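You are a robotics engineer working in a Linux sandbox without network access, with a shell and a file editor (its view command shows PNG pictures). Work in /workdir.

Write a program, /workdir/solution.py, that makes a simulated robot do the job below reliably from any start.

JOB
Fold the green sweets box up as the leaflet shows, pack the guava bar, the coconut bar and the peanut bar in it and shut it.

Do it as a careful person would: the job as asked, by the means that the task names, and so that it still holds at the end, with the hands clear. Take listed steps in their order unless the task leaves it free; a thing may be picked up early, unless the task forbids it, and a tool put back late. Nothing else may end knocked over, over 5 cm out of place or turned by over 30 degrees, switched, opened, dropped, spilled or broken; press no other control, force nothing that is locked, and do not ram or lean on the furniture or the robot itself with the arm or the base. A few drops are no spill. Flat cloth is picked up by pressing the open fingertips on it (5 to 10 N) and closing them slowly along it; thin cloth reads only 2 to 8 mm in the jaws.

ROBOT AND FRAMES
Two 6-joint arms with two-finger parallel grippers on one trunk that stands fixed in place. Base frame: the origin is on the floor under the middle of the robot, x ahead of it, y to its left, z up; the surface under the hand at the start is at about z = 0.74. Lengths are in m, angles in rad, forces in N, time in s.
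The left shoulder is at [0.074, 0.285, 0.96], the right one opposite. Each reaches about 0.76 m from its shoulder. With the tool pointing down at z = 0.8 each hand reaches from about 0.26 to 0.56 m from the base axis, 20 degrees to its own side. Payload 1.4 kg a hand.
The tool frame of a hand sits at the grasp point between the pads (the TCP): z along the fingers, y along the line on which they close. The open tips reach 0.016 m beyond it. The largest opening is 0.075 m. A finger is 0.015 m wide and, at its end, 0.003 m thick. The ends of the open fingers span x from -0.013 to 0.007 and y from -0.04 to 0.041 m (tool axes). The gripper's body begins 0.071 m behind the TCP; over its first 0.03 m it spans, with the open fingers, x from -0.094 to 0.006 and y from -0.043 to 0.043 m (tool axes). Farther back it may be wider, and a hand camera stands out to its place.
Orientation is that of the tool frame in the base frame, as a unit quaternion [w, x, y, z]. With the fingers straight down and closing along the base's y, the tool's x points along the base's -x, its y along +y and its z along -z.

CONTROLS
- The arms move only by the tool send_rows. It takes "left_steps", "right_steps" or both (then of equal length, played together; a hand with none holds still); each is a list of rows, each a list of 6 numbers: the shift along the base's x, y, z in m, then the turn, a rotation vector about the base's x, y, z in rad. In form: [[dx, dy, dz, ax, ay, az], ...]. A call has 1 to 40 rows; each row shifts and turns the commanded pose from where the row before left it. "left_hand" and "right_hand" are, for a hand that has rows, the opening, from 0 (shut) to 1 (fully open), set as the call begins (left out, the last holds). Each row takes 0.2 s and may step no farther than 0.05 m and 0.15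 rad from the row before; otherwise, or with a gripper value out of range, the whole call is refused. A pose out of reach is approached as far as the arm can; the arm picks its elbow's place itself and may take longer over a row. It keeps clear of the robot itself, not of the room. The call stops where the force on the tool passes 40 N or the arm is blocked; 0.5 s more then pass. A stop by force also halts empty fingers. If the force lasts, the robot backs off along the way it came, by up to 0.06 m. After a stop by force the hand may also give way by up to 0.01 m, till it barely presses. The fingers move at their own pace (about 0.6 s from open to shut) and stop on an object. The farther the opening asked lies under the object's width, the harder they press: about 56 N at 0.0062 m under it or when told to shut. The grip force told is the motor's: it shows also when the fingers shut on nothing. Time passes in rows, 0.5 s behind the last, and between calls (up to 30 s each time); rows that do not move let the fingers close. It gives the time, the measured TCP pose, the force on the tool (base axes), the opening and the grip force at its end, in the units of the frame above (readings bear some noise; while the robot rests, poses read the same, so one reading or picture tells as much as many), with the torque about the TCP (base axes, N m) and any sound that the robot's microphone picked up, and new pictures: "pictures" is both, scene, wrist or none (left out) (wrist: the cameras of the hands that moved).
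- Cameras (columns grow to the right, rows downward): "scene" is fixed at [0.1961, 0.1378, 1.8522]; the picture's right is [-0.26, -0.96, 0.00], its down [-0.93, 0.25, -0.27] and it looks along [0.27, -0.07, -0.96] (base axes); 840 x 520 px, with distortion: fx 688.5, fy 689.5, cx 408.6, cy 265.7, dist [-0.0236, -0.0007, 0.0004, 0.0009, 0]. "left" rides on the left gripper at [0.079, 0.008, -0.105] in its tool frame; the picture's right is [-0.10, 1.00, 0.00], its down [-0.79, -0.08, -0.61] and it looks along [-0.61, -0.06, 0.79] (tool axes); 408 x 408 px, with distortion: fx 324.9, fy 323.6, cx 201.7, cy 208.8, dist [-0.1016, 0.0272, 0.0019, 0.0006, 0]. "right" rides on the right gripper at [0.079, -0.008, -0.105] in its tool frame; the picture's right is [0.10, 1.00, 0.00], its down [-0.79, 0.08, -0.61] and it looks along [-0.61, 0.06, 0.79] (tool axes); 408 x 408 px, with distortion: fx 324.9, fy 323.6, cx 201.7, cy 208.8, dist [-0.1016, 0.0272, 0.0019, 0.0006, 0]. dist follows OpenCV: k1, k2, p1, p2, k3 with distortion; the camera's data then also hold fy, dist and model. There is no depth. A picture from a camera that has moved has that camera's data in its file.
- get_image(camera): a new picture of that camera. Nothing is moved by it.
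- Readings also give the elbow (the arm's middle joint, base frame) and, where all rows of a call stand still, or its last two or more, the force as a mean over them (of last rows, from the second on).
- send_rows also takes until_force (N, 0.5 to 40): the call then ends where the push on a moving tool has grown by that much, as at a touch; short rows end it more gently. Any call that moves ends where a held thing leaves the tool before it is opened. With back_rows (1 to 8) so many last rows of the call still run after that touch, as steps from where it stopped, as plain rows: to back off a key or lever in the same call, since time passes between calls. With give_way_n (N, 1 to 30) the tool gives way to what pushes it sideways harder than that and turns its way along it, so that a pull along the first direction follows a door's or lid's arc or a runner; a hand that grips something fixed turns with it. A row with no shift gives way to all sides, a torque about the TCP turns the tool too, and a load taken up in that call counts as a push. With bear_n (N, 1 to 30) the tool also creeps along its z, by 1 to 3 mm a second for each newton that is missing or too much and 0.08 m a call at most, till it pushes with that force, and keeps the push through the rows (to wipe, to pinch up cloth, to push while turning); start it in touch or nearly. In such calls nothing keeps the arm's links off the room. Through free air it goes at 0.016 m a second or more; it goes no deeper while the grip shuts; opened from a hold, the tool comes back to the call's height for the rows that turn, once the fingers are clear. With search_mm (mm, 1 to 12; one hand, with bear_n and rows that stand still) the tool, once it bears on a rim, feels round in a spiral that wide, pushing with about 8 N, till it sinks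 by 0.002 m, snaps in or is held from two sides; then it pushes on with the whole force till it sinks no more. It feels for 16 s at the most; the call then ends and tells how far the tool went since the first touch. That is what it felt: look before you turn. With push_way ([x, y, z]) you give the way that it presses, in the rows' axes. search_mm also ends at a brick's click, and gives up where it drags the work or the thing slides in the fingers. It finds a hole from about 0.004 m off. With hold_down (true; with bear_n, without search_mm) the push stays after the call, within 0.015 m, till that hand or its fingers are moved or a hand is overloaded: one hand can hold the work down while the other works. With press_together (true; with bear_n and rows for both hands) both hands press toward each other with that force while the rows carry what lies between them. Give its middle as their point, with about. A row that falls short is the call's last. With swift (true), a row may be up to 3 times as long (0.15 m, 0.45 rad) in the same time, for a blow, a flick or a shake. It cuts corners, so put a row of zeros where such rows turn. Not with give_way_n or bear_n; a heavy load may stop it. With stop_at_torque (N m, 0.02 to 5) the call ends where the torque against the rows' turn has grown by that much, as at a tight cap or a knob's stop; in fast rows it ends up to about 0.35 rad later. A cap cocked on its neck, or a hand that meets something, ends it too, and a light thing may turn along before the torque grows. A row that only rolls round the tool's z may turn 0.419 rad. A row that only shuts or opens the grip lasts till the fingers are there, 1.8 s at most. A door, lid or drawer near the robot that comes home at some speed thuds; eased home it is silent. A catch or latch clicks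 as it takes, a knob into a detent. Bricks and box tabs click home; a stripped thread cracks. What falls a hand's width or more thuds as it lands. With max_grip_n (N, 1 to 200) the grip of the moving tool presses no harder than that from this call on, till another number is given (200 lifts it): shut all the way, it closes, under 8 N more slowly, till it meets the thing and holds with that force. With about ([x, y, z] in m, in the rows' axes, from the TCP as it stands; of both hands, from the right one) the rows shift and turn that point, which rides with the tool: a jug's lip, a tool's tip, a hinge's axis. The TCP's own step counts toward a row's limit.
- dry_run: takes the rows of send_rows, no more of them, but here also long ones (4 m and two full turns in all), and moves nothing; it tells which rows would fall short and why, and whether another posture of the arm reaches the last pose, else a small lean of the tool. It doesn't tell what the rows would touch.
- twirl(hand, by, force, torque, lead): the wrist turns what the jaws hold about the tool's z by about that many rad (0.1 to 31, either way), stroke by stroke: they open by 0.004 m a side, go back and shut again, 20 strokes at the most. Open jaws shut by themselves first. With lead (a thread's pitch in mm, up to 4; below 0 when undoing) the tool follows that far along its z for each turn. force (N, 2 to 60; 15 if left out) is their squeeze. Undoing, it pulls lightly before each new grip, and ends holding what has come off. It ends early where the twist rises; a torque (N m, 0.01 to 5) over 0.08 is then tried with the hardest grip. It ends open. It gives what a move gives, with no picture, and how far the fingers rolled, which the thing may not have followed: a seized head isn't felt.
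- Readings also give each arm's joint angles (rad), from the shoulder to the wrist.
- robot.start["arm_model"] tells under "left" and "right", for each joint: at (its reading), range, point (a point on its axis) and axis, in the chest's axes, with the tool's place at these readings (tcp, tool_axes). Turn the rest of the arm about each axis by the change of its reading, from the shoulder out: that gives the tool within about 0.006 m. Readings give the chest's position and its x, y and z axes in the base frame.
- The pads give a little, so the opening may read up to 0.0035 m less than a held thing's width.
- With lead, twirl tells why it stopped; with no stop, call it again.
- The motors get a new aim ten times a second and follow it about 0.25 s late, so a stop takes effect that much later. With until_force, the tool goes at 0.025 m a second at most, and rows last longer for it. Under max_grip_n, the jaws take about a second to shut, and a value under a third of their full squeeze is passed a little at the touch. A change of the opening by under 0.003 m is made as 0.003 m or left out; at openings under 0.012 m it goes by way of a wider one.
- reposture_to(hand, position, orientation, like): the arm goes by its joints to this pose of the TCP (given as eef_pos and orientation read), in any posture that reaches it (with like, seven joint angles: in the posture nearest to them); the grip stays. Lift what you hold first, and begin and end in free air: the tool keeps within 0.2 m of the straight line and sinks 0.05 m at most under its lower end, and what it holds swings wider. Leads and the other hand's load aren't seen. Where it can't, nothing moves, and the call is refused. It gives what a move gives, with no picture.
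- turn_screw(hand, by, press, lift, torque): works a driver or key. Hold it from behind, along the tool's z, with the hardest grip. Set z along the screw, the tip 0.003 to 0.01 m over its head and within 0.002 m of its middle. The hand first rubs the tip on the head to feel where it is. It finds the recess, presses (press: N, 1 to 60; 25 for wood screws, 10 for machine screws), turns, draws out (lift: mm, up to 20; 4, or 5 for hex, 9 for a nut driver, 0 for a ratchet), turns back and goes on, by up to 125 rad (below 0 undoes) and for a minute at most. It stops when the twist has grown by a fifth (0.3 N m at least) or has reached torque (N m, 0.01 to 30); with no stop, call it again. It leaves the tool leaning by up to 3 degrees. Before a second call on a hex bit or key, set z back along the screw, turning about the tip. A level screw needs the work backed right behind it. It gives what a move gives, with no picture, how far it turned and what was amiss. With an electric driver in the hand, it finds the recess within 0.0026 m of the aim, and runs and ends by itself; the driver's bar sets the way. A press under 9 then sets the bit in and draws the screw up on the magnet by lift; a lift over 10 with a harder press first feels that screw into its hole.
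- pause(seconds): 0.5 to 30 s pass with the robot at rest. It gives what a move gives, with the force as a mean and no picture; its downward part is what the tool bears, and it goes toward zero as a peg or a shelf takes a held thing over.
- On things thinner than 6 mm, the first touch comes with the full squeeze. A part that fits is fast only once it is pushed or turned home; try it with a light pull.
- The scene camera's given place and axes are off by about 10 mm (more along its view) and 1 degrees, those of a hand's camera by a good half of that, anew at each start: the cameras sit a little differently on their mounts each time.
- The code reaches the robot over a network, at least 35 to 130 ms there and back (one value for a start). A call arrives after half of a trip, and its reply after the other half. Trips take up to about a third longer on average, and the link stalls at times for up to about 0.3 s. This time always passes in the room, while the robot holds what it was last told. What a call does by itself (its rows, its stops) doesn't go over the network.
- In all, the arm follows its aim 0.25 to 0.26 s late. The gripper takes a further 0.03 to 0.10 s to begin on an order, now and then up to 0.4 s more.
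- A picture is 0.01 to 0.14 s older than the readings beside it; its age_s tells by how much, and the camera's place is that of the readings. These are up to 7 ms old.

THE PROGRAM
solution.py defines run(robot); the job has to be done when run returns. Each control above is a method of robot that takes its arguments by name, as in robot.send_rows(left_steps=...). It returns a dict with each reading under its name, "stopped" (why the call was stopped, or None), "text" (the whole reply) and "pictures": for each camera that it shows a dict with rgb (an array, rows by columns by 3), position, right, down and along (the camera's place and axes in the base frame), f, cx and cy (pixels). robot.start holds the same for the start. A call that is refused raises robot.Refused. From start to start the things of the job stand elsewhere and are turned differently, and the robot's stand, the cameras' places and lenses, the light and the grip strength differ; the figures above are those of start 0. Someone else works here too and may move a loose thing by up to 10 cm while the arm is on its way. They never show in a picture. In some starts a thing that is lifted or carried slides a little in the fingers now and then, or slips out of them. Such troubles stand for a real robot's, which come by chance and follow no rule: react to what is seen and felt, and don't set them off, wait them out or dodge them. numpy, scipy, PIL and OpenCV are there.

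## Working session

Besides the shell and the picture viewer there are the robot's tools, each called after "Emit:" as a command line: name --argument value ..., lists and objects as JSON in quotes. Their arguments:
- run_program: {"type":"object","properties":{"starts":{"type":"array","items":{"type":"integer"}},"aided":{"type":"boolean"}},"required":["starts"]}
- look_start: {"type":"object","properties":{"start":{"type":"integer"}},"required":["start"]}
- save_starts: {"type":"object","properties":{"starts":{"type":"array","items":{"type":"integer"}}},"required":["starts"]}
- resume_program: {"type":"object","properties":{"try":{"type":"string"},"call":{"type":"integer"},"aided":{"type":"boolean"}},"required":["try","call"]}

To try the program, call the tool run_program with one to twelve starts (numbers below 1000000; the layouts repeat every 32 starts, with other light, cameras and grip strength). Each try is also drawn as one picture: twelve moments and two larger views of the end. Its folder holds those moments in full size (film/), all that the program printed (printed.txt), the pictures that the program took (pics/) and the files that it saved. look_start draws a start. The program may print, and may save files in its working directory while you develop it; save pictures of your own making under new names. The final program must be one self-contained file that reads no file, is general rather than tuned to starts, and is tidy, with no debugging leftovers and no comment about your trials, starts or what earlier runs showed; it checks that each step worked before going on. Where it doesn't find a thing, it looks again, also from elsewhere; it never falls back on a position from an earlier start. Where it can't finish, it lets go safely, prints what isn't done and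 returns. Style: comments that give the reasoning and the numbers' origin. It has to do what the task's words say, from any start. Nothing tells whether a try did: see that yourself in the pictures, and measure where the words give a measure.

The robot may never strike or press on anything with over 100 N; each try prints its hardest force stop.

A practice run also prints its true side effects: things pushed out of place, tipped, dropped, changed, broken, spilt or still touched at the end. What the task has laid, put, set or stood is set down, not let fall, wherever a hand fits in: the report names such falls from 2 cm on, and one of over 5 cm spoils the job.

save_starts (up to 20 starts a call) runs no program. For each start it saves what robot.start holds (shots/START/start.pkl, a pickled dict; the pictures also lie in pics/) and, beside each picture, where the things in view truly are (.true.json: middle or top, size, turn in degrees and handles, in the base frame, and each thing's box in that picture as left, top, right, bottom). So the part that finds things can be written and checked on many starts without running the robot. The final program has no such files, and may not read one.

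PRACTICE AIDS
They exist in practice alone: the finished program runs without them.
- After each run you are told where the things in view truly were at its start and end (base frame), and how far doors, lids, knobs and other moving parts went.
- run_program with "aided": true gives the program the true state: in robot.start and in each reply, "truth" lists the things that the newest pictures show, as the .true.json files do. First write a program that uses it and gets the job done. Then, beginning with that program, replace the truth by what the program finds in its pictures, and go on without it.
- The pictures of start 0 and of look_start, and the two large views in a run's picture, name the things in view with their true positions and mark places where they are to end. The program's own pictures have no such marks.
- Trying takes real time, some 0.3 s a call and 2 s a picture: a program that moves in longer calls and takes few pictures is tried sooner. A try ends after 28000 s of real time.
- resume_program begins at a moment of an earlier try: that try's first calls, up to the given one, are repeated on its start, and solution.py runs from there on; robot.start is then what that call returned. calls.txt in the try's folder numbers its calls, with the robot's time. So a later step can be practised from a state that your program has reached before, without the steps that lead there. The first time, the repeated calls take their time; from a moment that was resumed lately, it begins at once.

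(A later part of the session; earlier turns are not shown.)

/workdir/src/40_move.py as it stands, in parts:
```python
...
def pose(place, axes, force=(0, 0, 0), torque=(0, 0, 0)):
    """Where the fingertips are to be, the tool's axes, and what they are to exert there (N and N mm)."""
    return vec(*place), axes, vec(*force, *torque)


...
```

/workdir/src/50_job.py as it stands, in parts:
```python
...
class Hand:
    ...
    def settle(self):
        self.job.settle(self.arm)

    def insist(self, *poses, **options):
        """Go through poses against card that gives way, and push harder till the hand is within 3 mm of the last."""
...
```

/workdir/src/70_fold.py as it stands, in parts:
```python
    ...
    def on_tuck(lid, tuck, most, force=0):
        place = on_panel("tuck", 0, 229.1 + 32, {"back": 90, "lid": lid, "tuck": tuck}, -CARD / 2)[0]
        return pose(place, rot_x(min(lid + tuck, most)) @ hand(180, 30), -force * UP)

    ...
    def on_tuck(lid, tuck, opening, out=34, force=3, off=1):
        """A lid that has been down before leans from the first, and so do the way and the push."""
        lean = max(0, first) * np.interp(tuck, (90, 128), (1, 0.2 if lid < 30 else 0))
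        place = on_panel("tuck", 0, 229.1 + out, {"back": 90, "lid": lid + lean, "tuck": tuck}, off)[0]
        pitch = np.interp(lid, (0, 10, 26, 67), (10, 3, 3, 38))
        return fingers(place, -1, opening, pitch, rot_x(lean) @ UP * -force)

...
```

```bash
cd /workdir && dev/e <<'E'
rep('''    backstop.settle()

    if first < 72:''', '''    backstop.settle()
    origin, stop, backward = job.box.place, backstop.arm.pose()[0], job.box.axes[:, 1]

    def bend(*poses, **options):
        """The backstop is soft too, and the box follows it. A leaning lid also takes up the 4 mm between them."""
        worker.insist(*poses, step=8, **options)
        job.box.place = origin + backward * (max(0, (backstop.arm.pose()[0] - stop) @ backward) + 4 * (first > 20))

    if first < 72:''')
rep('''        worker.insist(on_tuck(5, 90, 60, 38), on_tuck(8, 108, 60, 36), step=8)
        worker.insist(on_tuck(14, 118, 42), opening=42, step=8)
''','''        bend(on_tuck(5, 90, 60, 38), on_tuck(8, 108, 60, 36))
        bend(on_tuck(14, 118, 42), opening=42)
''')
rep('''        worker.insist(on_tuck(24, 128, 31), opening=31, step=8)
''','''        bend(on_tuck(24, 128, 31), opening=31)
''')
E
cat dev/wrap.py | head -80; cat dev/hooks.py
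```

```text
# ================================================================ development wrapper
import pickle, time, traceback, copy, sys
np.set_printoptions(suppress=True,precision=1,linewidth=200)
def _pack(r):
    r=dict(r); r['pictures']={k:{**p,'rgb':cv2.imencode('.png',p['rgb'])[1]} for k,p in (r.get('pictures') or {}).items() if k!='scene'}; return r
def _unpack(r):
    r=dict(r); r['pictures']={k:{**p,'rgb':cv2.imdecode(p['rgb'],1)} for k,p in r['pictures'].items()}; return r
_ARM='errors table_colour carries command goal lead push q width grip'.split()
def snap(job):
    plain={k:v for k,v in job.__dict__.items() if k not in 'robot left right arms box table bars tips sightings'.split()}
    return copy.deepcopy(dict(plain=plain,arms=[{k:getattr(a,k) for k in _ARM} for a in job.arms],box=(job.box.spot,job.box.angles),
        bars={n:(b.place,b.axes) for n,b in job.bars.items()},stage=TAP.stage))
def restore(job,s,log):
    s=copy.deepcopy(s); s['plain'].pop('heard',0); job.__dict__.update(s['plain'])
    for a,d in zip(job.arms,s['arms']): a.__dict__.update(d)
    job.box=Box(*s['box'][0],s['box'][1]); job.bars={n:Bar(n,*b) for n,b in s['bars'].items()}
    job.table=Table.__new__(Table); job.table.__dict__.update(log[0].get('table',{}))
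class Tap:
    def __init__(s,robot,old=None):
        s.robot=robot; s.log=old or [_pack(robot.start)]; s.start=_unpack(s.log[0]); s.stage=0; s.job=None
        s.Refused=robot.Refused if robot else KeyboardInterrupt; s.A={}; s.T={}; s.live=True
        for r in s.log: s.note(r)
    @property
    def n(s): return len(s.log)-1
    def note(s,r):
        s.last=r
        for t in r.get('truth',[]):
            if 'now' in t and t['name'][17:] in LONG: s.A[LONG[t['name'][17:]]]=t['now']
            elif 'centre' in t: s.T[t['name']]=t
    def send_rows(s,**k):
        r=_pack(s.robot.send_rows(**k)); r['call']=k; r['state']=snap(s.job); f=sys._getframe(1); w=[]
        while f and len(w)<2:
            if f.f_code.co_name not in ('send','play','move','go','move_both','g','travel','approach'): w.append(f'{f.f_code.co_name}:{f.f_lineno-f.f_code.co_firstlineno}')
            f=f.f_back
        r['where']=' '.join(w)
        if r['stopped'] or 'short by' in r['text']:
            t=[l for l in r['text'].split('\n') if 'short by' in l or 'stopped in' in l][0]
            print(len(s.log),'STOP',w[0],t.replace('out of reach, approached as far as the arm can','').replace('the force on the tool passed its limit at','').split('(the readings')[0][:130])
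        if r.get('heard'): print(len(s.log),'heard',r['heard'])
        s.log.append(r); r=_unpack(r); s.note(r); return r
LONG={'front wall':'front','back wall':'back','lid':'lid','tuck flap':'tuck'}
for s_,n_ in ((1,'right'),(-1,'left')):
    LONG|={f'{n_} outer wall':('outer',s_),f'{n_} wall top':('top',s_),f'{n_} inner wall':('inner',s_),f'{n_} front ear':('front ear',s_),f'{n_} back ear':('back ear',s_),f'{n_} lid wing':('wing',s_)}
def short(k): return k[0].upper() if isinstance(k,str) else ('R' if k[1]>0 else 'L')+''.join(w[0] for w in k[0].split()).upper()
def fmt(A,lim=2.5): return ' '.join(f'{short(k)}{A[k]:.0f}' for k in CREASES if abs(A.get(k,0))>lim)
def true_spot(tap,name='green sweets box'):
    t=tap.T.get(name); return None if t is None else vec(t['centre'][0]*1000,t['centre'][1]*1000,t['yaw'])
_run=run; STAGES='prepare fold_walls fold_sides pack_bars shut_box'.split()
def run(robot):
    global TAP
    old=None
    if robot.start['t']>0:
        import glob,os
        for d in sorted(glob.glob('/workdir/runs/*/calls.txt'))[::-1]:
            d=os.path.dirname(d)
            if any(f" {robot.start['t']+e:.1f} s" in open(d+'/calls.txt').read() for e in np.arange(-1,1.05,.1)) and os.path.exists(d+'/log.pkl'):
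                lg=pickle.load(open(d+'/log.pkl','rb')); k=[i for i,r in enumerate(lg) if all(np.allclose(r[q],robot.start[q],rtol=0,atol=e) for q,e in (('t',1.05),('left_eef_pos',.008),('right_eef_pos',.008)))]
                k.sort(key=lambda i:abs(lg[i]['t']-robot.start['t'])+200*sum(length(vec(*lg[i][q])-robot.start[q]) for q in ('left_eef_pos','right_eef_pos')))
                if k and 'state' in lg[k[0]]: old=lg[:k[0]+1]; break
        assert old,[robot.start[q] for q in ('t','left_eef_pos','right_eef_pos')]
        if any(old[-1][q]!=robot.start[q] for q in ('t','left_eef_pos')): print([(old[-1][q],robot.start[q]) for q in ('t','left_eef_pos')])
    TAP=Tap(robot,old); s0=old and (old[-1].get('after') or old[-1]['state']); init=Job.__init__
    def init2(job,r):
        init(job,r); TAP.job=job
        if old:
            restore(job,s0,old)
            for a in job.arms: a.read(old[-1])
    Job.__init__=init2
    for i,name in enumerate(STAGES):
        def stage(job,i=i,f=globals()[name]):
            TAP.stage=i
            if old and 'exp' in globals():
                if i==s0['stage']: exp(job)
            elif (not old or i>=s0['stage']) and i<=globals().get('LAST',9): f(job)
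        globals()[name]=stage
    out=sys.stdout; sys.stdout=open('full.txt','w',buffering=1)
    try: _run(TAP)
    except Exception: traceback.print_exc(limit=-4,file=sys.stdout)
def _hook(cls,name,after):
    f=getattr(cls,name) if cls else globals()[name]
    def g(*a,**k):
        r=f(*a,**k); after(r,*a,**k); TAP.log[-1]['after']=snap(TAP.job)
        return r
    setattr(cls,name,g) if cls else globals().__setitem__(name,g)
def _n(v): return ','.join('%.0f'%u for u in v)
_last={}
def _state(job):
    t=true_spot(TAP); e=job.box.spot; A=job.box.angles
    s=f'{TAP.n} t{TAP.last["t"]:.0f} {_n(e)}'
    if t is not None: s+=f' d{_n(np.r_[(e-t)[:2],wrap(e[2]-t[2])])}'
    for k in CREASES:
        a,b=A[k],TAP.A.get(k,A[k])
        if abs(a-b)>(11 if k in job.locked else 8): s+=f' {short(k)}{a:.0f}!{b:.0f}'
        elif abs(b-_last.get(k,0))>4: s+=f' {short(k)}{b:.0f}'; _last[k]=b
    return s
_hook(Job,'attempt',lambda r,job,what,step:print(step.__name__[:4] if 0 else ' '.join(w for w in what.split() if w not in('the','a'))[:14],_state(job)))
_hook(Job,'calibrate',lambda r,job,*a:print('cal',_state(job),len(job.sightings[-1][1])))
def _bars(job):
    return ' '.join(f'{n[0]}({_n(b.spot)})'+(f'd({_n((b.spot-t)[:2])})' if (t:=true_spot(TAP,n+" bar")) is not None and length((b.spot-t)[:2])>20 else '') for n,b in job.bars.items())
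_hook(Job,'find_bars',lambda r,job,*a:print(TAP.n,'bars',_bars(job)) if TAP.n<20 or 'd(' in _bars(job) else None)
_hook(None,'choose_stations',lambda r,job:print('W',job.crosswise) if length(job.crosswise-CROSSWISE) else None)
_hook(None,'park',lambda r,job,name,needed:print(TAP.n,'parked',name[0],_n(job.bars[name].spot)))
_hook(Job,'see',lambda r,job,*a:print(f'({r.seen}/{r.missing})',end=' ') if r.missing>0.12*r.seen else None)
```

Emit:
resume_program --try "067_start93" --call 539 --aided true

```text
start 93: the program ran to its end; ended at 1275 s after 34 calls; force stops 0; side effects: none; picture: runs/078_start93/film.png
truly, at the start (base frame, m): green sweets box middle [0.297, -0.135, 0.741], turned -105.0 degrees; guava bar middle [0.426, 0.093, 0.748], turned -13.0 degrees; green sweets box inside top [0.301, -0.136, 0.743], turned -105.0 degrees; coconut bar middle [0.266, -0.376, 0.748], turned 171.0 degrees; peanut bar middle [0.352, 0.306, 0.748], turned -66.0 degrees; green sweets box right back ear middle [0.353, -0.259, 0.741], turned to 0.0 degrees (shut 90.0, open 0.0); green sweets box right outer wall middle [0.267, -0.246, 0.741], turned to -0.0 degrees (shut 90.0, open 0.0); green sweets box right wall top middle [0.258, -0.28, 0.741], turned to 0.0 degrees (shut 90.0, open 0.0); green sweets box right inner wall middle [0.249, -0.313, 0.741], turned to 0.0 degrees (shut 90.0, open 0.0); green sweets box back wall middle [0.382, -0.158, 0.741], turned to -0.0 degrees (shut 90.0, open 0.0); green sweets box right front ear middle [0.186, -0.214, 0.741], turned to -0.0 degrees (shut 90.0, open 0.0); green sweets box right lid wing middle [0.441, -0.273, 0.741], turned to 0.0 degrees (shut 90.0, open 0.0); green sweets box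 front wall middle [0.212, -0.112, 0.741], turned to 0.0 degrees (shut 90.0, open 0.0); green sweets box lid middle [0.466, -0.181, 0.741], turned to -0.0 degrees (shut 90.0, open 0.0); green sweets box left front ear middle [0.241, -0.011, 0.741], turned to -0.0 degrees (shut 90.0, open 0.0); green sweets box left inner wall middle [0.345, 0.043, 0.741], turned to 0.0 degrees (shut 90.0, open 0.0)
truly, at the end (base frame, m): green sweets box middle [0.411, -0.023, 0.741], turned -90.0 degrees; green sweets box right wall top middle [0.412, -0.103, 0.805], turned to 82.0 degrees (shut 90.0, open 0.0); green sweets box left wall top middle [0.411, 0.057, 0.805], turned to 81.0 degrees (shut 90.0, open 0.0); green sweets box right outer wall middle [0.412, -0.107, 0.773], turned to 89.6 degrees (shut 90.0, open 0.0); green sweets box right lid wing middle [0.413, -0.096, 0.779], turned to 89.1 degrees (shut 90.0, open 0.0); green sweets box right inner wall middle [0.412, -0.1, 0.774], turned to 97.3 degrees (shut 90.0, open 0.0); green sweets box left outer wall middle [0.411, 0.06, 0.773], turned to 89.6 degrees (shut 90.0, open 0.0); green sweets box left lid wing middle [0.412, 0.049, 0.779], turned to 89.6 degrees (shut 90.0, open 0.0); green sweets box left inner wall middle [0.411, 0.053, 0.775], turned to 98.3 degrees (shut 90.0, open 0.0); green sweets box lid middle [0.412, -0.023, 0.802], turned to 91.5 degrees (shut 90.0, open 0.0); green sweets box front wall middle [0.354, -0.024, 0.773], turned to 89.4 degrees (shut 90.0, open 0.0); green sweets box tuck flap middle [0.357, -0.024, 0.772], turned to 88.1 degrees (shut 90.0, open 0.0); green sweets box back wall middle [0.467, -0.023, 0.773], turned to 90.9 degrees (shut 90.0, open 0.0); leaflet middle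 [0.678, 0.319, 0.873], turned -81.0 degrees
truly, parts that move: green sweets box right back ear turns from 90 (shut) to 0 (open) degrees: 0 at the start, 0 to 0 on the way, 0 at the end; green sweets box right outer wall turns from 90 (shut) to 0 (open) degrees: -0 at the start, -0 to 89.6 on the way, 89.6 at the end; green sweets box right wall top turns from 90 (shut) to 0 (open) degrees: 0 at the start, 0 to 82 on the way, 82 at the end; green sweets box right inner wall turns from 90 (shut) to 0 (open) degrees: 0 at the start, 0 to 97.4 on the way, 97.3 at the end; green sweets box back wall turns from 90 (shut) to 0 (open) degrees: -0 at the start, -0 to 91.2 on the way, 90.9 at the end; green sweets box right front ear turns from 90 (shut) to 0 (open) degrees: -0 at the start, -0 to -0 on the way, -0 at the end; green sweets box right lid wing turns from 90 (shut) to 0 (open) degrees: 0 at the start, 0 to 89.1 on the way, 89.1 at the end; green sweets box front wall turns from 90 (shut) to 0 (open) degrees: 0 at the start, 0 to 90.9 on the way, 89.4 at the end
[(1225.2, 1225.2), ([0.3086, 0.1609, 0.9477], [0.3088, 0.1605, 0.9479])]
troubles 0 | The box is folded, packed and shut.
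```

Emit:
resume_program --try "067_start92" --call 573 --aided true

```text
start 92: the program ran to its end; ended at 1341 s after 42 calls; force stops 0; side effects: none; picture: runs/079_start92/film.png
truly, at the start (base frame, m): green sweets box middle [0.482, -0.079, 0.741], turned -162.0 degrees; guava bar middle [0.374, 0.338, 0.748], turned 146.0 degrees; green sweets box inside top [0.484, -0.083, 0.743], turned -162.0 degrees; coconut bar middle [0.477, -0.406, 0.748], turned 12.0 degrees; peanut bar middle [0.398, 0.141, 0.748], turned 73.0 degrees; green sweets box right front ear middle [0.356, -0.029, 0.741], turned to -0.0 degrees (shut 90.0, open 0.0); green sweets box right inner wall middle [0.307, -0.136, 0.741], turned to -0.0 degrees (shut 90.0, open 0.0); green sweets box right wall top middle [0.34, -0.125, 0.741], turned to -0.0 degrees (shut 90.0, open 0.0); green sweets box front wall middle [0.455, 0.004, 0.741], turned to 0.0 degrees (shut 90.0, open 0.0); green sweets box right outer wall middle [0.373, -0.115, 0.741], turned to -0.0 degrees (shut 90.0, open 0.0); green sweets box right back ear middle [0.409, -0.194, 0.741], turned to 0.0 degrees (shut 90.0, open 0.0); green sweets box left front ear middle [0.556, 0.036, 0.741], turned to -0.0 degrees (shut 90.0, open 0.0); green sweets box right lid wing middle [0.446, -0.275, 0.741], turned to 0.0 degrees (shut 90.0, open 0.0); green sweets box back wall middle [0.51, -0.163, 0.741], turned to -0.0 degrees (shut 90.0, open 0.0); green sweets box lid middle [0.536, -0.245, 0.741], turned to -0.0 degrees (shut 90.0, open 0.0); green sweets box left outer wall middle [0.592, -0.044, 0.741], turned to -0.0 degrees (shut 90.0, open 0.0)
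truly, at the end (base frame, m): green sweets box left wall top middle [0.405, 0.06, 0.805], turned to 80.0 degrees (shut 90.0, open 0.0); green sweets box right wall top middle [0.403, -0.101, 0.805], turned to 81.0 degrees (shut 90.0, open 0.0); green sweets box left outer wall middle [0.405, 0.063, 0.773], turned to 89.6 degrees (shut 90.0, open 0.0); green sweets box right outer wall middle [0.403, -0.104, 0.773], turned to 89.6 degrees (shut 90.0, open 0.0); green sweets box left lid wing middle [0.406, 0.052, 0.779], turned to 89.1 degrees (shut 90.0, open 0.0); green sweets box right lid wing middle [0.404, -0.093, 0.779], turned to 89.1 degrees (shut 90.0, open 0.0); green sweets box left inner wall middle [0.405, 0.056, 0.775], turned to 99.2 degrees (shut 90.0, open 0.0); green sweets box right inner wall middle [0.403, -0.097, 0.775], turned to 98.3 degrees (shut 90.0, open 0.0); green sweets box lid middle [0.404, -0.021, 0.802], turned to 91.2 degrees (shut 90.0, open 0.0); green sweets box front wall middle [0.347, -0.02, 0.773], turned to 89.2 degrees (shut 90.0, open 0.0); green sweets box tuck flap middle [0.35, -0.02, 0.772], turned to 88.4 degrees (shut 90.0, open 0.0); green sweets box back wall middle [0.46, -0.021, 0.773], turned to 91.2 degrees (shut 90.0, open 0.0)
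truly, parts that move: green sweets box right front ear turns from 90 (shut) to 0 (open) degrees: -0 at the start, -0 to -0 on the way, -0 at the end; green sweets box right inner wall turns from 90 (shut) to 0 (open) degrees: -0 at the start, -0 to 98.3 on the way, 98.3 at the end; green sweets box right wall top turns from 90 (shut) to 0 (open) degrees: -0 at the start, -0 to 81 on the way, 81 at the end; green sweets box front wall turns from 90 (shut) to 0 (open) degrees: 0 at the start, 0 to 89.8 on the way, 89.2 at the end; green sweets box right outer wall turns from 90 (shut) to 0 (open) degrees: -0 at the start, -0 to 89.6 on the way, 89.6 at the end; green sweets box right back ear turns from 90 (shut) to 0 (open) degrees: 0 at the start, 0 to 89.5 on the way, 89.5 at the end; green sweets box left front ear turns from 90 (shut) to 0 (open) degrees: -0 at the start, -0 to -0 on the way, -0 at the end; green sweets box right lid wing turns from 90 (shut) to 0 (open) degrees: 0 at the start, 0 to 89.1 on the way, 89.1 at the end
[(1283.9, 1283.9), ([0.3105, 0.1588, 0.946], [0.3106, 0.1587, 0.946])]
troubles 0 | The box is folded, packed and shut.
```

```bash
cd /workdir && cat runs/078_start93/full.txt runs/079_start92/full.txt; sed -n 80,120p dev/wrap.py
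```

```text
shut lid 573 t1275 424,-23,-90 d13,0,0 F89 B91 L92 T88 RFE90 RBE90 RW89 RO90 RT82 RI97 LFE90 LBE90 LW90 LO90 LT81 LI98
The box is folded, packed and shut.
calls 573 t 1274.9
599 STOP insist:9 stopped in row 1 (right hand): the held thing left the tool; the commanded pose is now the measured one
600 STOP insist:9 stopped in row 2 (right hand): the held thing left the tool; the commanded pose is now the measured one
602 STOP insist:9 stopped in row 1 (right hand): the held thing left the tool; the commanded pose is now the measured one
608 STOP insist:9 stopped in row 1 (right hand): the held thing left the tool; the commanded pose is now the measured one
shut lid 615 t1341 411,-19,-91 d7,2,0 F89 B91 L91 T88 RFE90 RBE90 RW77!89 RO90 RT81 RI98 LFE90 LBE90 LW77!89 LO90 LT80 LI99
The box is folded, packed and shut.
calls 615 t 1341.0
    except Exception: traceback.print_exc(limit=-4,file=sys.stdout)
    finally:
        if TAP.job.table: TAP.log[0]['table']=TAP.job.table.__dict__
        pickle.dump(TAP.log,open('log.pkl','wb')); print('calls',TAP.n,'t',TAP.last['t']); sys.stdout=out; t=open('full.txt').read().split('\n'); print('troubles',sum('Trouble' in l for l in t),'|',t[-3][:200])
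```

```bash
cd /workdir && cat src/30_see.py src/32_calibrate.py src/34_bars.py src/45_table.py
```

```text
# ---------------------------------------------------------------- seeing the box

class View:
    """A hand camera's picture, with the arm's readings of that moment."""

    def __init__(self, arm, picture):
        self.arm, self.q, self.picture = arm, arm.q.copy(), picture

    @property
    def camera(self):
        return self.arm.camera(self.q)

    def project(self, points, camera=None):
        """The pixels of points; far outside the picture for points that are out of view."""
        place, axes = camera or self.camera
        local, lens = (points - place) @ axes, self.picture
        x, y = (local[..., i] / np.maximum(local[..., 2], 1) for i in (0, 1))
        k1, k2, p1, p2, k3 = lens["dist"]
        r = np.minimum(x * x + y * y, 2.0)
        gain = 1 + r * (k1 + r * (k2 + r * k3))
        u = lens["f"] * (x * gain + 2 * p1 * x * y + p2 * (r + 2 * x * x)) + lens["cx"]
        v = lens["fy"] * (y * gain + p1 * (r + 2 * y * y) + 2 * p2 * x * y) + lens["cy"]
        return np.stack([u, v], -1)

    @cached_property
    def tints(self):
        """Per pixel: green less red; green over red and blue over green, as shares; 1 if it shows anything.

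        The table's colour counts as white, which takes out the camera's cast and brightness, and shade
        does not change the shares. Wide dark grey patches show nothing: they are the grippers.
        """
        colours = cv2.GaussianBlur(self.picture["rgb"] / self.arm.table_colour, (0, 0), 0.6)
        red, green, blue = colours.transpose(2, 0, 1)
        red = np.where(self.picture["rgb"][..., 0] < CLIPPED, red, np.maximum(red, green))
        greenness, blueness = (green - red) / (green + red + 0.06), (blue - green) / (blue + green + 0.06)
        dark = ((colours.max(2) < 0.5) & (np.abs(greenness) < GREEN) & (blueness > -0.25)).astype(np.uint8)
        dark = cv2.dilate(cv2.morphologyEx(dark, cv2.MORPH_OPEN, np.ones((7, 7))), np.ones((3, 3)))
        return np.dstack([green - red, greenness, blueness, 1 - dark])


GREEN = 0.12                        # the card's greenness is 0.2 or more, the table's 0
CLIPPED = 250                       # from here on, a pixel's colour value may be cut off


def sample(image, pixels):
    pixels = np.clip(pixels, -1e4, 1e4).astype(np.float32)
    return cv2.remap(image, pixels[..., 0], pixels[..., 1], cv2.INTER_LINEAR)


def table_colour(views):
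    """The table's colour: it fills most of the pictures' upper part, above the fingers."""
    rgb = np.array([view.picture["rgb"][:160:4, ::4] for view in views], np.float32).reshape(-1, 3)
    rgb = rgb[(rgb[:, 0] > 0.9 * rgb[:, 1]) & (rgb[:, 0] < 1.35 * rgb[:, 1])]
    colour = np.median(rgb, axis=0)
    for channel in np.flatnonzero(colour > CLIPPED):
        # What a bright camera cuts off follows from the blue, in the ratio of parts that are just dark enough.
        near = rgb[(rgb[:, channel] > CLIPPED - 30) & (rgb[:, channel] < CLIPPED - 5)]
        colour[channel] = colour[2] * np.median(near[:, channel] / near[:, 2])
    return colour


def match_borders(view, tints, camera, box, reach):
    """Look across each border that the box should show for the end of the green, within `reach` pixels.

    Returns points, ways outward, panels, pixels per mm, and how many pixels outward the border is seen
    (NaN where it is missing).
    """
    points, out, panel = box.borders(camera[0])
    pixels = view.project(points, camera)
    across = view.project(points + out, camera) - pixels
    shown = (sample(tints, pixels[None] + unit(across) * vec(-3, 3)[:, None, None])[..., 3] > 0.99).all(0)
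    points, out, panel, pixels, across = (part[shown] for part in (points, out, panel, pixels, across))
    if not shown.any():
        return points, out, panel, np.zeros(0), np.zeros(0)
    steps = np.arange(-reach - 3, reach + 3.1, 0.5)
    profiles = sample(tints, pixels[:, None] + unit(across)[:, None] * steps[:, None])
    excess, share, _, shows = profiles.transpose(2, 0, 1)
    inside, outside = share[:, :-12], ndimage.minimum_filter1d(share, 5)[:, 10:-2]
    slope = -ndimage.gaussian_filter1d(excess, 1.2, axis=1, order=1)
    before, peak, after = slope[:, 5:-7], slope[:, 6:-6], slope[:, 7:-5]
    edge = ((inside > GREEN) & (outside < 0.6 * inside) & (shows[:, 12:] > 0.99)
            & (peak >= np.maximum(before, after)) & (peak > 0.002))
    score = np.where(edge, peak * np.exp(-2 * (steps[6:-6] / reach) ** 2), 0)
    best = np.arange(len(points)), score.argmax(1)
    fine = 0.25 * (before - after)[best] / ((before - 2 * peak + after)[best] - 1e-9)
    return points, out, panel, length(across), np.where(edge[best], steps[6:-6][best[1]] + fine, np.nan)


class Fit(NamedTuple):
    box: Box
    seen: int                       # points of its borders that the pictures show
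    missing: int                    # and those that they should show but do not
    score: float                    # how much of the pictures' borders it explains, less what it makes up
    amiss: list                     # the panels whose borders are mostly missing
    covariance: np.ndarray          # of its shift and turn

    def holds(self, share=0.7, count=100):
        return self.seen >= max(count, share * (self.seen + self.missing))


def fit_box(views, box, doubts, loose=30, hover=False, reaches=(20, 14, 10, 7, 5, 4, 3, 3)):
    """Move and bend the box till its borders lie on those in the pictures.

    It may be off by about `loose` mm, and each crease by its `doubts` in degrees. Play in the joints
    shifts each camera by about 1.5 mm and 0.3 degrees; with `hover` the box shifts and tilts instead.
    """
    box, cameras = box.bent({}), [view.camera for view in views]
    tints = [view.tints for view in views]
    spread = np.r_[(40, 40, 40, 0.1, 0.1, 0.2) if hover else (loose, loose, 1.5, 0.015, 0.015, loose / 150),
                   np.radians([doubts.get(name, 0) for name in CREASES]),
                   np.tile([1.5, 1.5, 1.5, 0.005, 0.005, 0.005], len(views)) * (not hover)] + 1e-6
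    total = np.zeros(len(spread))
    for reach in reaches:
        turns, shifts = (part[1:] for part in box.panels())
        pivots = np.einsum("pij,pj->pi", turns, [PANELS[name][1] for name in CREASES]) + shifts
        hinges = np.einsum("pij,pj->pi", turns, [cross(PANELS[name][2], UP) for name in CREASES])
        rows, misses, panels, patches = [], [], [], []
        for i, view in enumerate(views):
            points, out, panel, scale, miss = match_borders(view, tints[i], cameras[i], box, reach)
            row = np.zeros((len(points), len(spread)))
            row[:, :6] = np.hstack([out, cross(points - box.place, out)])
            row[:, 6:22] = (cross(hinges, points[:, None] - pivots) * out[:, None]).sum(2) * HANGS[panel]
            row[:, 22 + 6 * i:28 + 6 * i] = -np.hstack([out, cross(points - cameras[i][0], out)])
            rows.append(row * scale[:, None] * spread)
            misses.append(miss)
            panels.append(panel)
            patches.append(view.project(points, cameras[i]) // 6 @ (1, 100) + 1e4 * i)
        rows, misses = np.vstack(rows), np.concatenate(misses)
        found, seen = ~np.isnan(misses), np.abs(misses) < 1.5
        rows, misses = rows[found], misses[found]
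        step = np.zeros(len(spread))
        for _ in range(3):
            # Neighbouring points err alike, so each counts as if it were 1.5 pixels off.
            weights = 1 / 1.5 ** 2 / (1 + ((misses - rows @ step) / (reach / 3)) ** 2)
            normal = rows.T * weights @ rows + np.eye(len(spread))
            step = np.linalg.solve(normal, rows.T @ (weights * misses) - total)
        total += step
        step = step * spread
        box.place, box.axes = box.place + step[:3], turn(step[3:6]) @ box.axes
        box.angles = {name: box.angles[name] + change for name, change in zip(CREASES, np.degrees(step[6:22]))}
        cameras = [(place + move[:3], turn(move[3:]) @ axes)
                   for (place, axes), move in zip(cameras, step[22:].reshape(-1, 6))]
    # Borders that fall together in a picture must count once, so the score counts patches of six pixels.
    panels, patches = np.concatenate(panels), np.concatenate(patches)
    score = len(set(patches[seen])) - len(set(patches[~seen]) - set(patches[seen]))
    amiss = [name for number, name in enumerate(NAMES) if np.where(seen, -0.5, 1)[panels == number].sum() > 5]
    return Fit(box, seen.sum(), (~seen).sum(), score, amiss, (np.linalg.inv(normal) * np.outer(spread, spread))[:6, :6])


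CELL = 4                            # mm; maps of the table reach from x = 0 to 900 and from y = -700 to 700
CELLS = np.mgrid[0:900:CELL, -700:700:CELL, 0:1].transpose(1, 2, 3, 0)[:, :, 0].astype(float)


def cell_of(points):
    """The map's row and column under points, as an index."""
    cells = np.rint((points[..., :2] - CELLS[0, 0, :2]) / CELL).astype(int)
    return np.clip(cells[..., 0], 0, CELLS.shape[0] - 1), np.clip(cells[..., 1], 0, CELLS.shape[1] - 1)


def from_above(views, verdicts, height=0):
    """A map of what the views say, from -1 to 1, as if all that they show lay at this height.

    verdicts: for each view a picture of two layers, its verdict and whether it shows anything.
    """
    seen = np.array([sample(image, view.project(CELLS + UP * height)) for view, image in zip(views, verdicts)])
    return ((seen[..., 0] * seen[..., 1]).sum(0) / (seen[..., 1].sum(0) + 0.2)).astype(np.float32)


def verdict(view, what, least=-1):
    """Per pixel: how surely it shows this thing, from `least` to 1, and whether it shows anything.

    The numbers are the tints that lie midway between the thing's own and those of its surroundings.
    """
    (_, green, blue, shows), rgb, most = view.tints.transpose(2, 0, 1), view.picture["rgb"], 1
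    if view.arm.table_colour[1] > 0.9 * CLIPPED:
        # A camera that cuts off the table's green shows it too blue, and the white wrapper only as bluer still.
        if what == "table":
            blue = np.where(rgb[..., 1] < CLIPPED, blue, 0.026 * (rgb[..., 2] >= CLIPPED))     # burnt out: in doubt
        most = 6 if what == "coconut" else 1
    margins = {"card": [(green - GREEN) / 0.05],
               "table": [(0.08 - np.abs(green)) / 0.02, (0.028 - blue) / 0.01, (blue + 0.15) / 0.02],
               "guava": [(-0.18 - green) / 0.1, (blue + 0.12) / 0.05],
               "peanut": [(-0.27 - blue) / 0.1, (green + 0.25) / 0.05],
               "coconut": [(blue - 0.028) / 0.02, (green + 0.1) / 0.05 * most]}[what]
    return np.dstack([np.clip(np.min(margins, axis=0), least, most), shows])


def search_box(views, box, yaws):
    """Of all places on the table and these turns, those at which the box's faces are seen green best."""
    points, verdicts = Box(0, 0, 0, box.angles).faces()[::2], [verdict(view, "card") for view in views]
    levels, rim = 16 * np.rint(points[:, 2] / 16), 80
    maps = {level: np.pad(from_above(views, verdicts, level), rim) for level in set(levels)}
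    rows, columns = CELLS.shape[:2]
    best = -np.inf, box
    for yaw in yaws:
        cells = np.rint(points @ rot_z(yaw).T / CELL).astype(int) + rim
        score = sum(maps[level][i:i + rows, j:j + columns] for (i, j, _), level in zip(cells, levels))
        if score.max() > best[0]:
            best = score.max(), Box(*CELLS.reshape(-1, 3)[score.argmax(), :2], yaw, box.angles)
    return best[1]


# ---------------------------------------------------------------- calibrating the arms

# The corners of the open fingertips that a hand's camera sees, from the gripper's given sizes.
SEEN_TIPS = np.array([(6, -39.2, 0), (6, 39.2, 0)])


def find_fingertips(views):
    """Pixels of the two open fingers' ends. They are dark in every picture; the ground behind changes."""
    stack = np.array([view.picture["rgb"].max(2) for view in views], np.float32)
    image = cv2.GaussianBlur(np.percentile(stack, 75, axis=0), (0, 0), 0.6)
    tips, zoom = [], 4
    for column in (40, 218):        # wide windows round where the camera's given place puts the tips
        window = cv2.resize(image[110:270, column:column + 150], None, fx=zoom, fy=zoom)
        dark, light = np.percentile(window[-60:], 15), np.median(window[:100])
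        for _ in range(2):
            labels = cv2.connectedComponents((window < (dark + light) / 2).astype(np.uint8))[1]
            rows, columns = np.nonzero(labels == np.bincount(labels[-1], minlength=2)[1:].argmax() + 1)
            if not len(rows):
                raise Trouble("the fingertips do not show in the pictures")
            top, middle = max(rows.min(), 5 * zoom), columns[rows <= rows.min() + 3 * zoom].mean()
            light = np.median(window[top - 5 * zoom:top - 2 * zoom, max(0, int(middle) - 8):int(middle) + 8])
        tips.append((column + (middle + 0.5) / zoom - 0.5, 110 + top / zoom - 0.5))
    return np.array(tips)


class Sighting:
    """The flat blank as one camera saw it: its size is known, so it tells where that camera really was."""

    def __init__(self, view, guess):
        fit = fit_box([view], guess, {}, hover=True, reaches=(48, 36, 26, 18, 12, 8, 5, 4, 3, 3))
        self.view, self.good, box = view, fit.holds(0.75, 70), fit.box
        place, axes = view.camera
        self.local = axes.T @ (box.place - place), axes.T @ box.axes
        # Play in the joints adds about 0.8 mm and 0.2 degrees at the fingertips.
        play = np.diag([0.8] * 3 + [0.003] * 3)
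        play[:3, 3:] = cross(np.eye(3), box.place - view.arm.pose(view.q)[0]).T * 0.003
        self.weights = np.linalg.inv(np.linalg.cholesky(fit.covariance * 0.5 + play @ play.T))


def calibrate(arms, sets, tips):
    """Fit the arms' errors to sets of sightings, each with the rough (x, y, turn) of the blank that it shows.

    Returns the blanks' true spots, and for each set the share of its sightings that agree with them.
    """
    # The sheet's figures: cameras off by 6 mm (more along their view) and 0.6 degrees, hands by a few degrees.
    spread = np.array([(6, 6, 12, 0.01, 0.01, 0.01), (0.02, 0.04, 0.04, 0.06, 0.025, 0.025),
                       (1e-4, 0.002, 0.002, 0.006, 0.006, 1e-4)])
    guesses = np.array([spot for spot, _ in sets])
    groups = [[(number, s) for number, (_, sightings) in enumerate(sets) for s in sightings if s.view.arm is arm]
              for arm in arms]
    if not all(groups):
        raise Trouble("a hand's camera has not seen the blank")

    def misses(x):
        spots = guesses + x[36:].reshape(-1, 3) * (10, 10, 1)
        priors, sighted = [x[:36]], []
        for arm, errors, group in zip(arms, x[:36].reshape(2, 3, 6), groups):
            arm.errors = errors * spread
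            priors.append((group[0][1].view.project(SEEN_TIPS, arm.mount()) - tips[arm]).ravel() / 0.7)
            spot = spots[[number for number, _ in group]]
            place, axes = arm.camera(np.array([s.view.q for _, s in group]))
            place = place + np.einsum("nij,nj->ni", axes, [s.local[0] for _, s in group])
            axes = axes @ np.array([s.local[1] for _, s in group])
            twist = Rotation.from_matrix(axes) * Rotation.from_rotvec(-np.radians(spot[:, 2:]) * UP)
            off = np.hstack([place - spot * (1, 1, 0), twist.as_rotvec()])
            sighted.append(np.einsum("nij,nj->ni", [s.weights for _, s in group], off))
        return np.concatenate(priors), np.vstack(sighted), spots

    x = np.r_[np.ravel([arm.errors / spread for arm in arms]), np.zeros(guesses.size)]
    for scale in (np.inf, 12, 6, 4):
        # A sighting that disagrees with the rest counts for less and less.
        trust = 1 / np.sqrt(1 + (length(misses(x)[1])[:, None] / scale) ** 2)
        x = least_squares(lambda x: np.r_[(m := misses(x))[0], (m[1] * trust).ravel()], x, max_nfev=5).x
    _, sighted, spots = misses(x)
    numbers = np.array([number for group in groups for number, _ in group])
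    return spots, [np.mean(length(sighted[numbers == number]) < 8) for number in range(len(sets))]


# ---------------------------------------------------------------- seeing the bars

BARS = ("guava", "coconut", "peanut")
BAR = vec(85, 42, 17)               # a bar's length, width and height, measured in pictures


class Bar:
    """A bar's middle and axes: x along it, z out of its upper face."""

    def __init__(self, name, place, axes):
        self.name, self.place, self.axes = name, place, axes

    @property
    def spot(self):
        return vec(*self.place[:2], heading(self.axes[:, 0]))

    def points(self):
        """Points all through the bar."""
        return (np.mgrid[-1:1:23j, -1:1:12j, -1:1:2j].reshape(3, -1).T * BAR / 2) @ self.axes.T + self.place


def search_bar(views, name, allowed, yaws=range(-90, 90, 6)):
    """The likeliest place of a bar among the allowed cells and turns, and by how much it stands out there."""
    votes = from_above(views, [verdict(view, name, -2) + np.float32((2, 0)) for view in views], BAR[2])
    square = np.mgrid[-16:17, -16:17, 0:1].transpose(1, 2, 3, 0)[:, :, 0] * CELL
    best = None, -np.inf
    for yaw in yaws:
        beyond = (np.abs(square @ rot_z(yaw)) - BAR / 2).max(2)
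        face, ring = beyond < 0, (beyond > 3) & (beyond < 15)
        score = np.where(allowed, cv2.filter2D(votes, -1, face / face.sum() - ring / ring.sum()), -3)
        if score.max() > best[1]:
            best = Bar(name, CELLS.reshape(-1, 3)[score.argmax()] + UP * BAR[2] / 2, rot_z(yaw)), score.max()
    return best


def fit_bar(view, bar):
    """Shift and turn a bar onto its wrapper's outline.

    Returns the bar, and whether it shows there: at least two edges must, and all in view but one (shade may hide it).
    """
    # Shade and glare tint the white wrapper and the table alike: so compare the two across each edge.
    image, camera = verdict(view, bar.name, -6 if bar.name == "coconut" else -1), view.camera
    image[..., 0] = cv2.morphologyEx(image.prod(2), cv2.MORPH_CLOSE, np.ones((5, 5)))     # without the print
    outs = np.array([(1, 0, 0), (-1, 0, 0), (0, 1, 0), (0, -1, 0)])[:, None]
    rim = (outs + cross(outs, UP) * np.linspace(-0.8, 0.8, 12)[:, None] + UP) * BAR / 2
    bands = outs * vec(0.8, 1.6, 2.5, 4, 6, 9)[:, None, None, None]

    def moved(x):
        return Bar(bar.name, bar.place + bar.axes @ vec(*x[:2], 0), bar.axes @ turn(UP * x[2] / 40))

    def contrast(x):
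        """For each band, edge and point along it: the contrast, and whether it is in view."""
        # Inside lies the upper face. Outside begins at the foot of the sides that face the camera.
        trial = moved(x)
        facing = (((camera[0] - trial.place) @ trial.axes - rim) * outs).sum(2) > 0
        points = np.array([rim - bands, rim + bands - facing[..., None] * UP * BAR[2]])
        pixels = view.project(points @ trial.axes.T + trial.place, camera)
        inside, outside = sample(image, pixels.reshape(12, -1, 2)).reshape(2, 6, 4, 12, 2)
        return np.clip((inside - outside)[..., 0] / 2, -1, 1), np.minimum(inside, outside)[..., 1]

    def cost(x):
        # What is out of view counts as nearly right, or the bar would be drawn into the picture.
        clear, shown = contrast(x)
        return ((0.8 - clear) * shown).sum()

    x = np.zeros(3)
    for size in (6, 2):
        options = {"initial_simplex": x + size * np.eye(4, 3), "xatol": 0.1, "fatol": 1}
        x = minimize(cost, x, method="Nelder-Mead", options=options).x
    clear, shown = (part[2:].mean(0) for part in contrast(x))
    in_view = shown.sum(1) > 5
    edges = (clear * shown).sum(1)[in_view] / shown.sum(1)[in_view]
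    return moved(x), sum(edges > 0.3) >= max(2, len(edges) - 1)


# ---------------------------------------------------------------- room on the table

def distance_to(points):
    """A map of how far each cell is from the nearest of these points."""
    empty = np.ones(CELLS.shape[:2], bool)
    empty[cell_of(points)] = False
    return ndimage.distance_transform_edt(empty) * CELL


class Table:
    """Maps of the table without the box and the bars, from views of it while the blank is flat.

    room: how far each cell is from anything that stands on the table or was not seen.
    support: how far it is from that and from the table's edge.
    """

    def __init__(self, views, blank):
        bare = ndimage.binary_opening(from_above(views, [verdict(view, "table") for view in views]) > 0, np.ones((4, 4)))
        under = distance_to(blank.points()) < 11
        patches = ndimage.label(bare | under)[0]
        bare &= patches == patches[cell_of(blank.place)]
        # Patches that are narrower than two bars are bars, shade or glare.
        other = ~bare & ~under
        other &= ndimage.maximum_filter(ndimage.minimum_filter(other, 25), 35)
        # The patch that reaches from the robot's trunk to the table's near edge is only air.
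        patches = ndimage.label(other & (CELLS[..., 0] < 400))[0]
        air = (patches == patches[cell_of(np.zeros(2))]) & (CELLS[..., 0] > 110)
        self.room = ndimage.distance_transform_edt(~other | air) * CELL
        self.support = ndimage.distance_transform_edt(~other) * CELL


def outside_of_hand(opening):
    """Points on the outside of a hand, in the tool's frame from the fingertips (measured in pictures)."""
    fin = ((0, -4), (8, -11), (16, -19), (27, -31), (38, -43), (48, -59), (58, -75), (66, -94))    # depth, slant
    fingers = [(x, side * (opening / 2 + thick), -depth) for depth, slant in fin for x in np.linspace(slant, 7, 5)
               for side in SIDES for thick in (0, 3 + 0.22 * depth)]
    blocks = np.mgrid[-94:7:6j, -43:43:5j, -87:-86], np.mgrid[70:100:3j, -23:23:3j, -148:-116:2j], \
        np.mgrid[-75:-13:3j, -31:31:3j, -230:-120:4j]        # the gripper's body, the camera and the wrist
    return np.vstack([fingers, *(block.reshape(3, -1).T for block in blocks)])


UNKNOWN = 1000.0                    # the height given to all that is neither bare table nor the box or a bar


def too_low(goal, heights, opening=75):
    """By how much a hand at this pose would have to rise to clear a map of heights."""
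    points = outside_of_hand(opening) @ goal[1].T + goal[0]
    return (heights[cell_of(points)] - np.maximum(points[:, 2], 0)).max()


def between(start, end, count):
    """So many spots (x, y, turn) evenly along the way from start to end, both included; these may be stacks."""
    way = (end - start) * (1, 1, 0) + wrap(end - start) * UP
    return start[..., None, :] + way[..., None, :] * np.linspace(0, 1, count)[:, None]


def laid(points, spots):
    """Where points of a thing come to lie when it is at each of these spots."""
    turned = np.exp(1j * np.radians(spots[..., 2:])) * (points[:, 0] + 1j * points[:, 1])
    return np.stack([turned.real, turned.imag], -1) + spots[..., None, :2]


def outline_of(box):
    """Some points of the box's cut edges, in its own frame."""
    return Box(0, 0, 0, box.angles).edges()[EDGES[3]][::5]


def route(box, goal, room):
    """Spots along a short way for the box, with one bend in it, that keeps its outline off things."""
    start, outline = box.spot, outline_of(box)
    bends = np.vstack([goal, np.mgrid[310:471:40, -240:121:40, -180:180:15].reshape(3, -1).T])
    ways = np.concatenate([between(start, bends, 8), between(bends, goal, 8)[:, 1:]], 1)
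    rims = laid(outline, ways)
    travel = length(np.diff(rims, axis=1)).max(2)
    tight = np.maximum(0, 45 - room[cell_of(rims[:, 1:])]) / 10
    bend = ways[(travel * (1 + tight.max(2) ** 2 + 0.1 * (tight ** 2).sum(2))).sum(1).argmin(), 7]
    legs = [(a, b, length(np.diff(laid(outline, between(a, b, 8)), axis=0)).sum(0).max())
            for a, b in ((start, bend), (bend, goal))]
    spots = np.vstack([start, *(between(a, b, int(rim / 15) + 2)[1:] for a, b, rim in legs if rim > 1)])
    spots[:, 2] = np.unwrap(spots[:, 2], period=360)
    return spots
```

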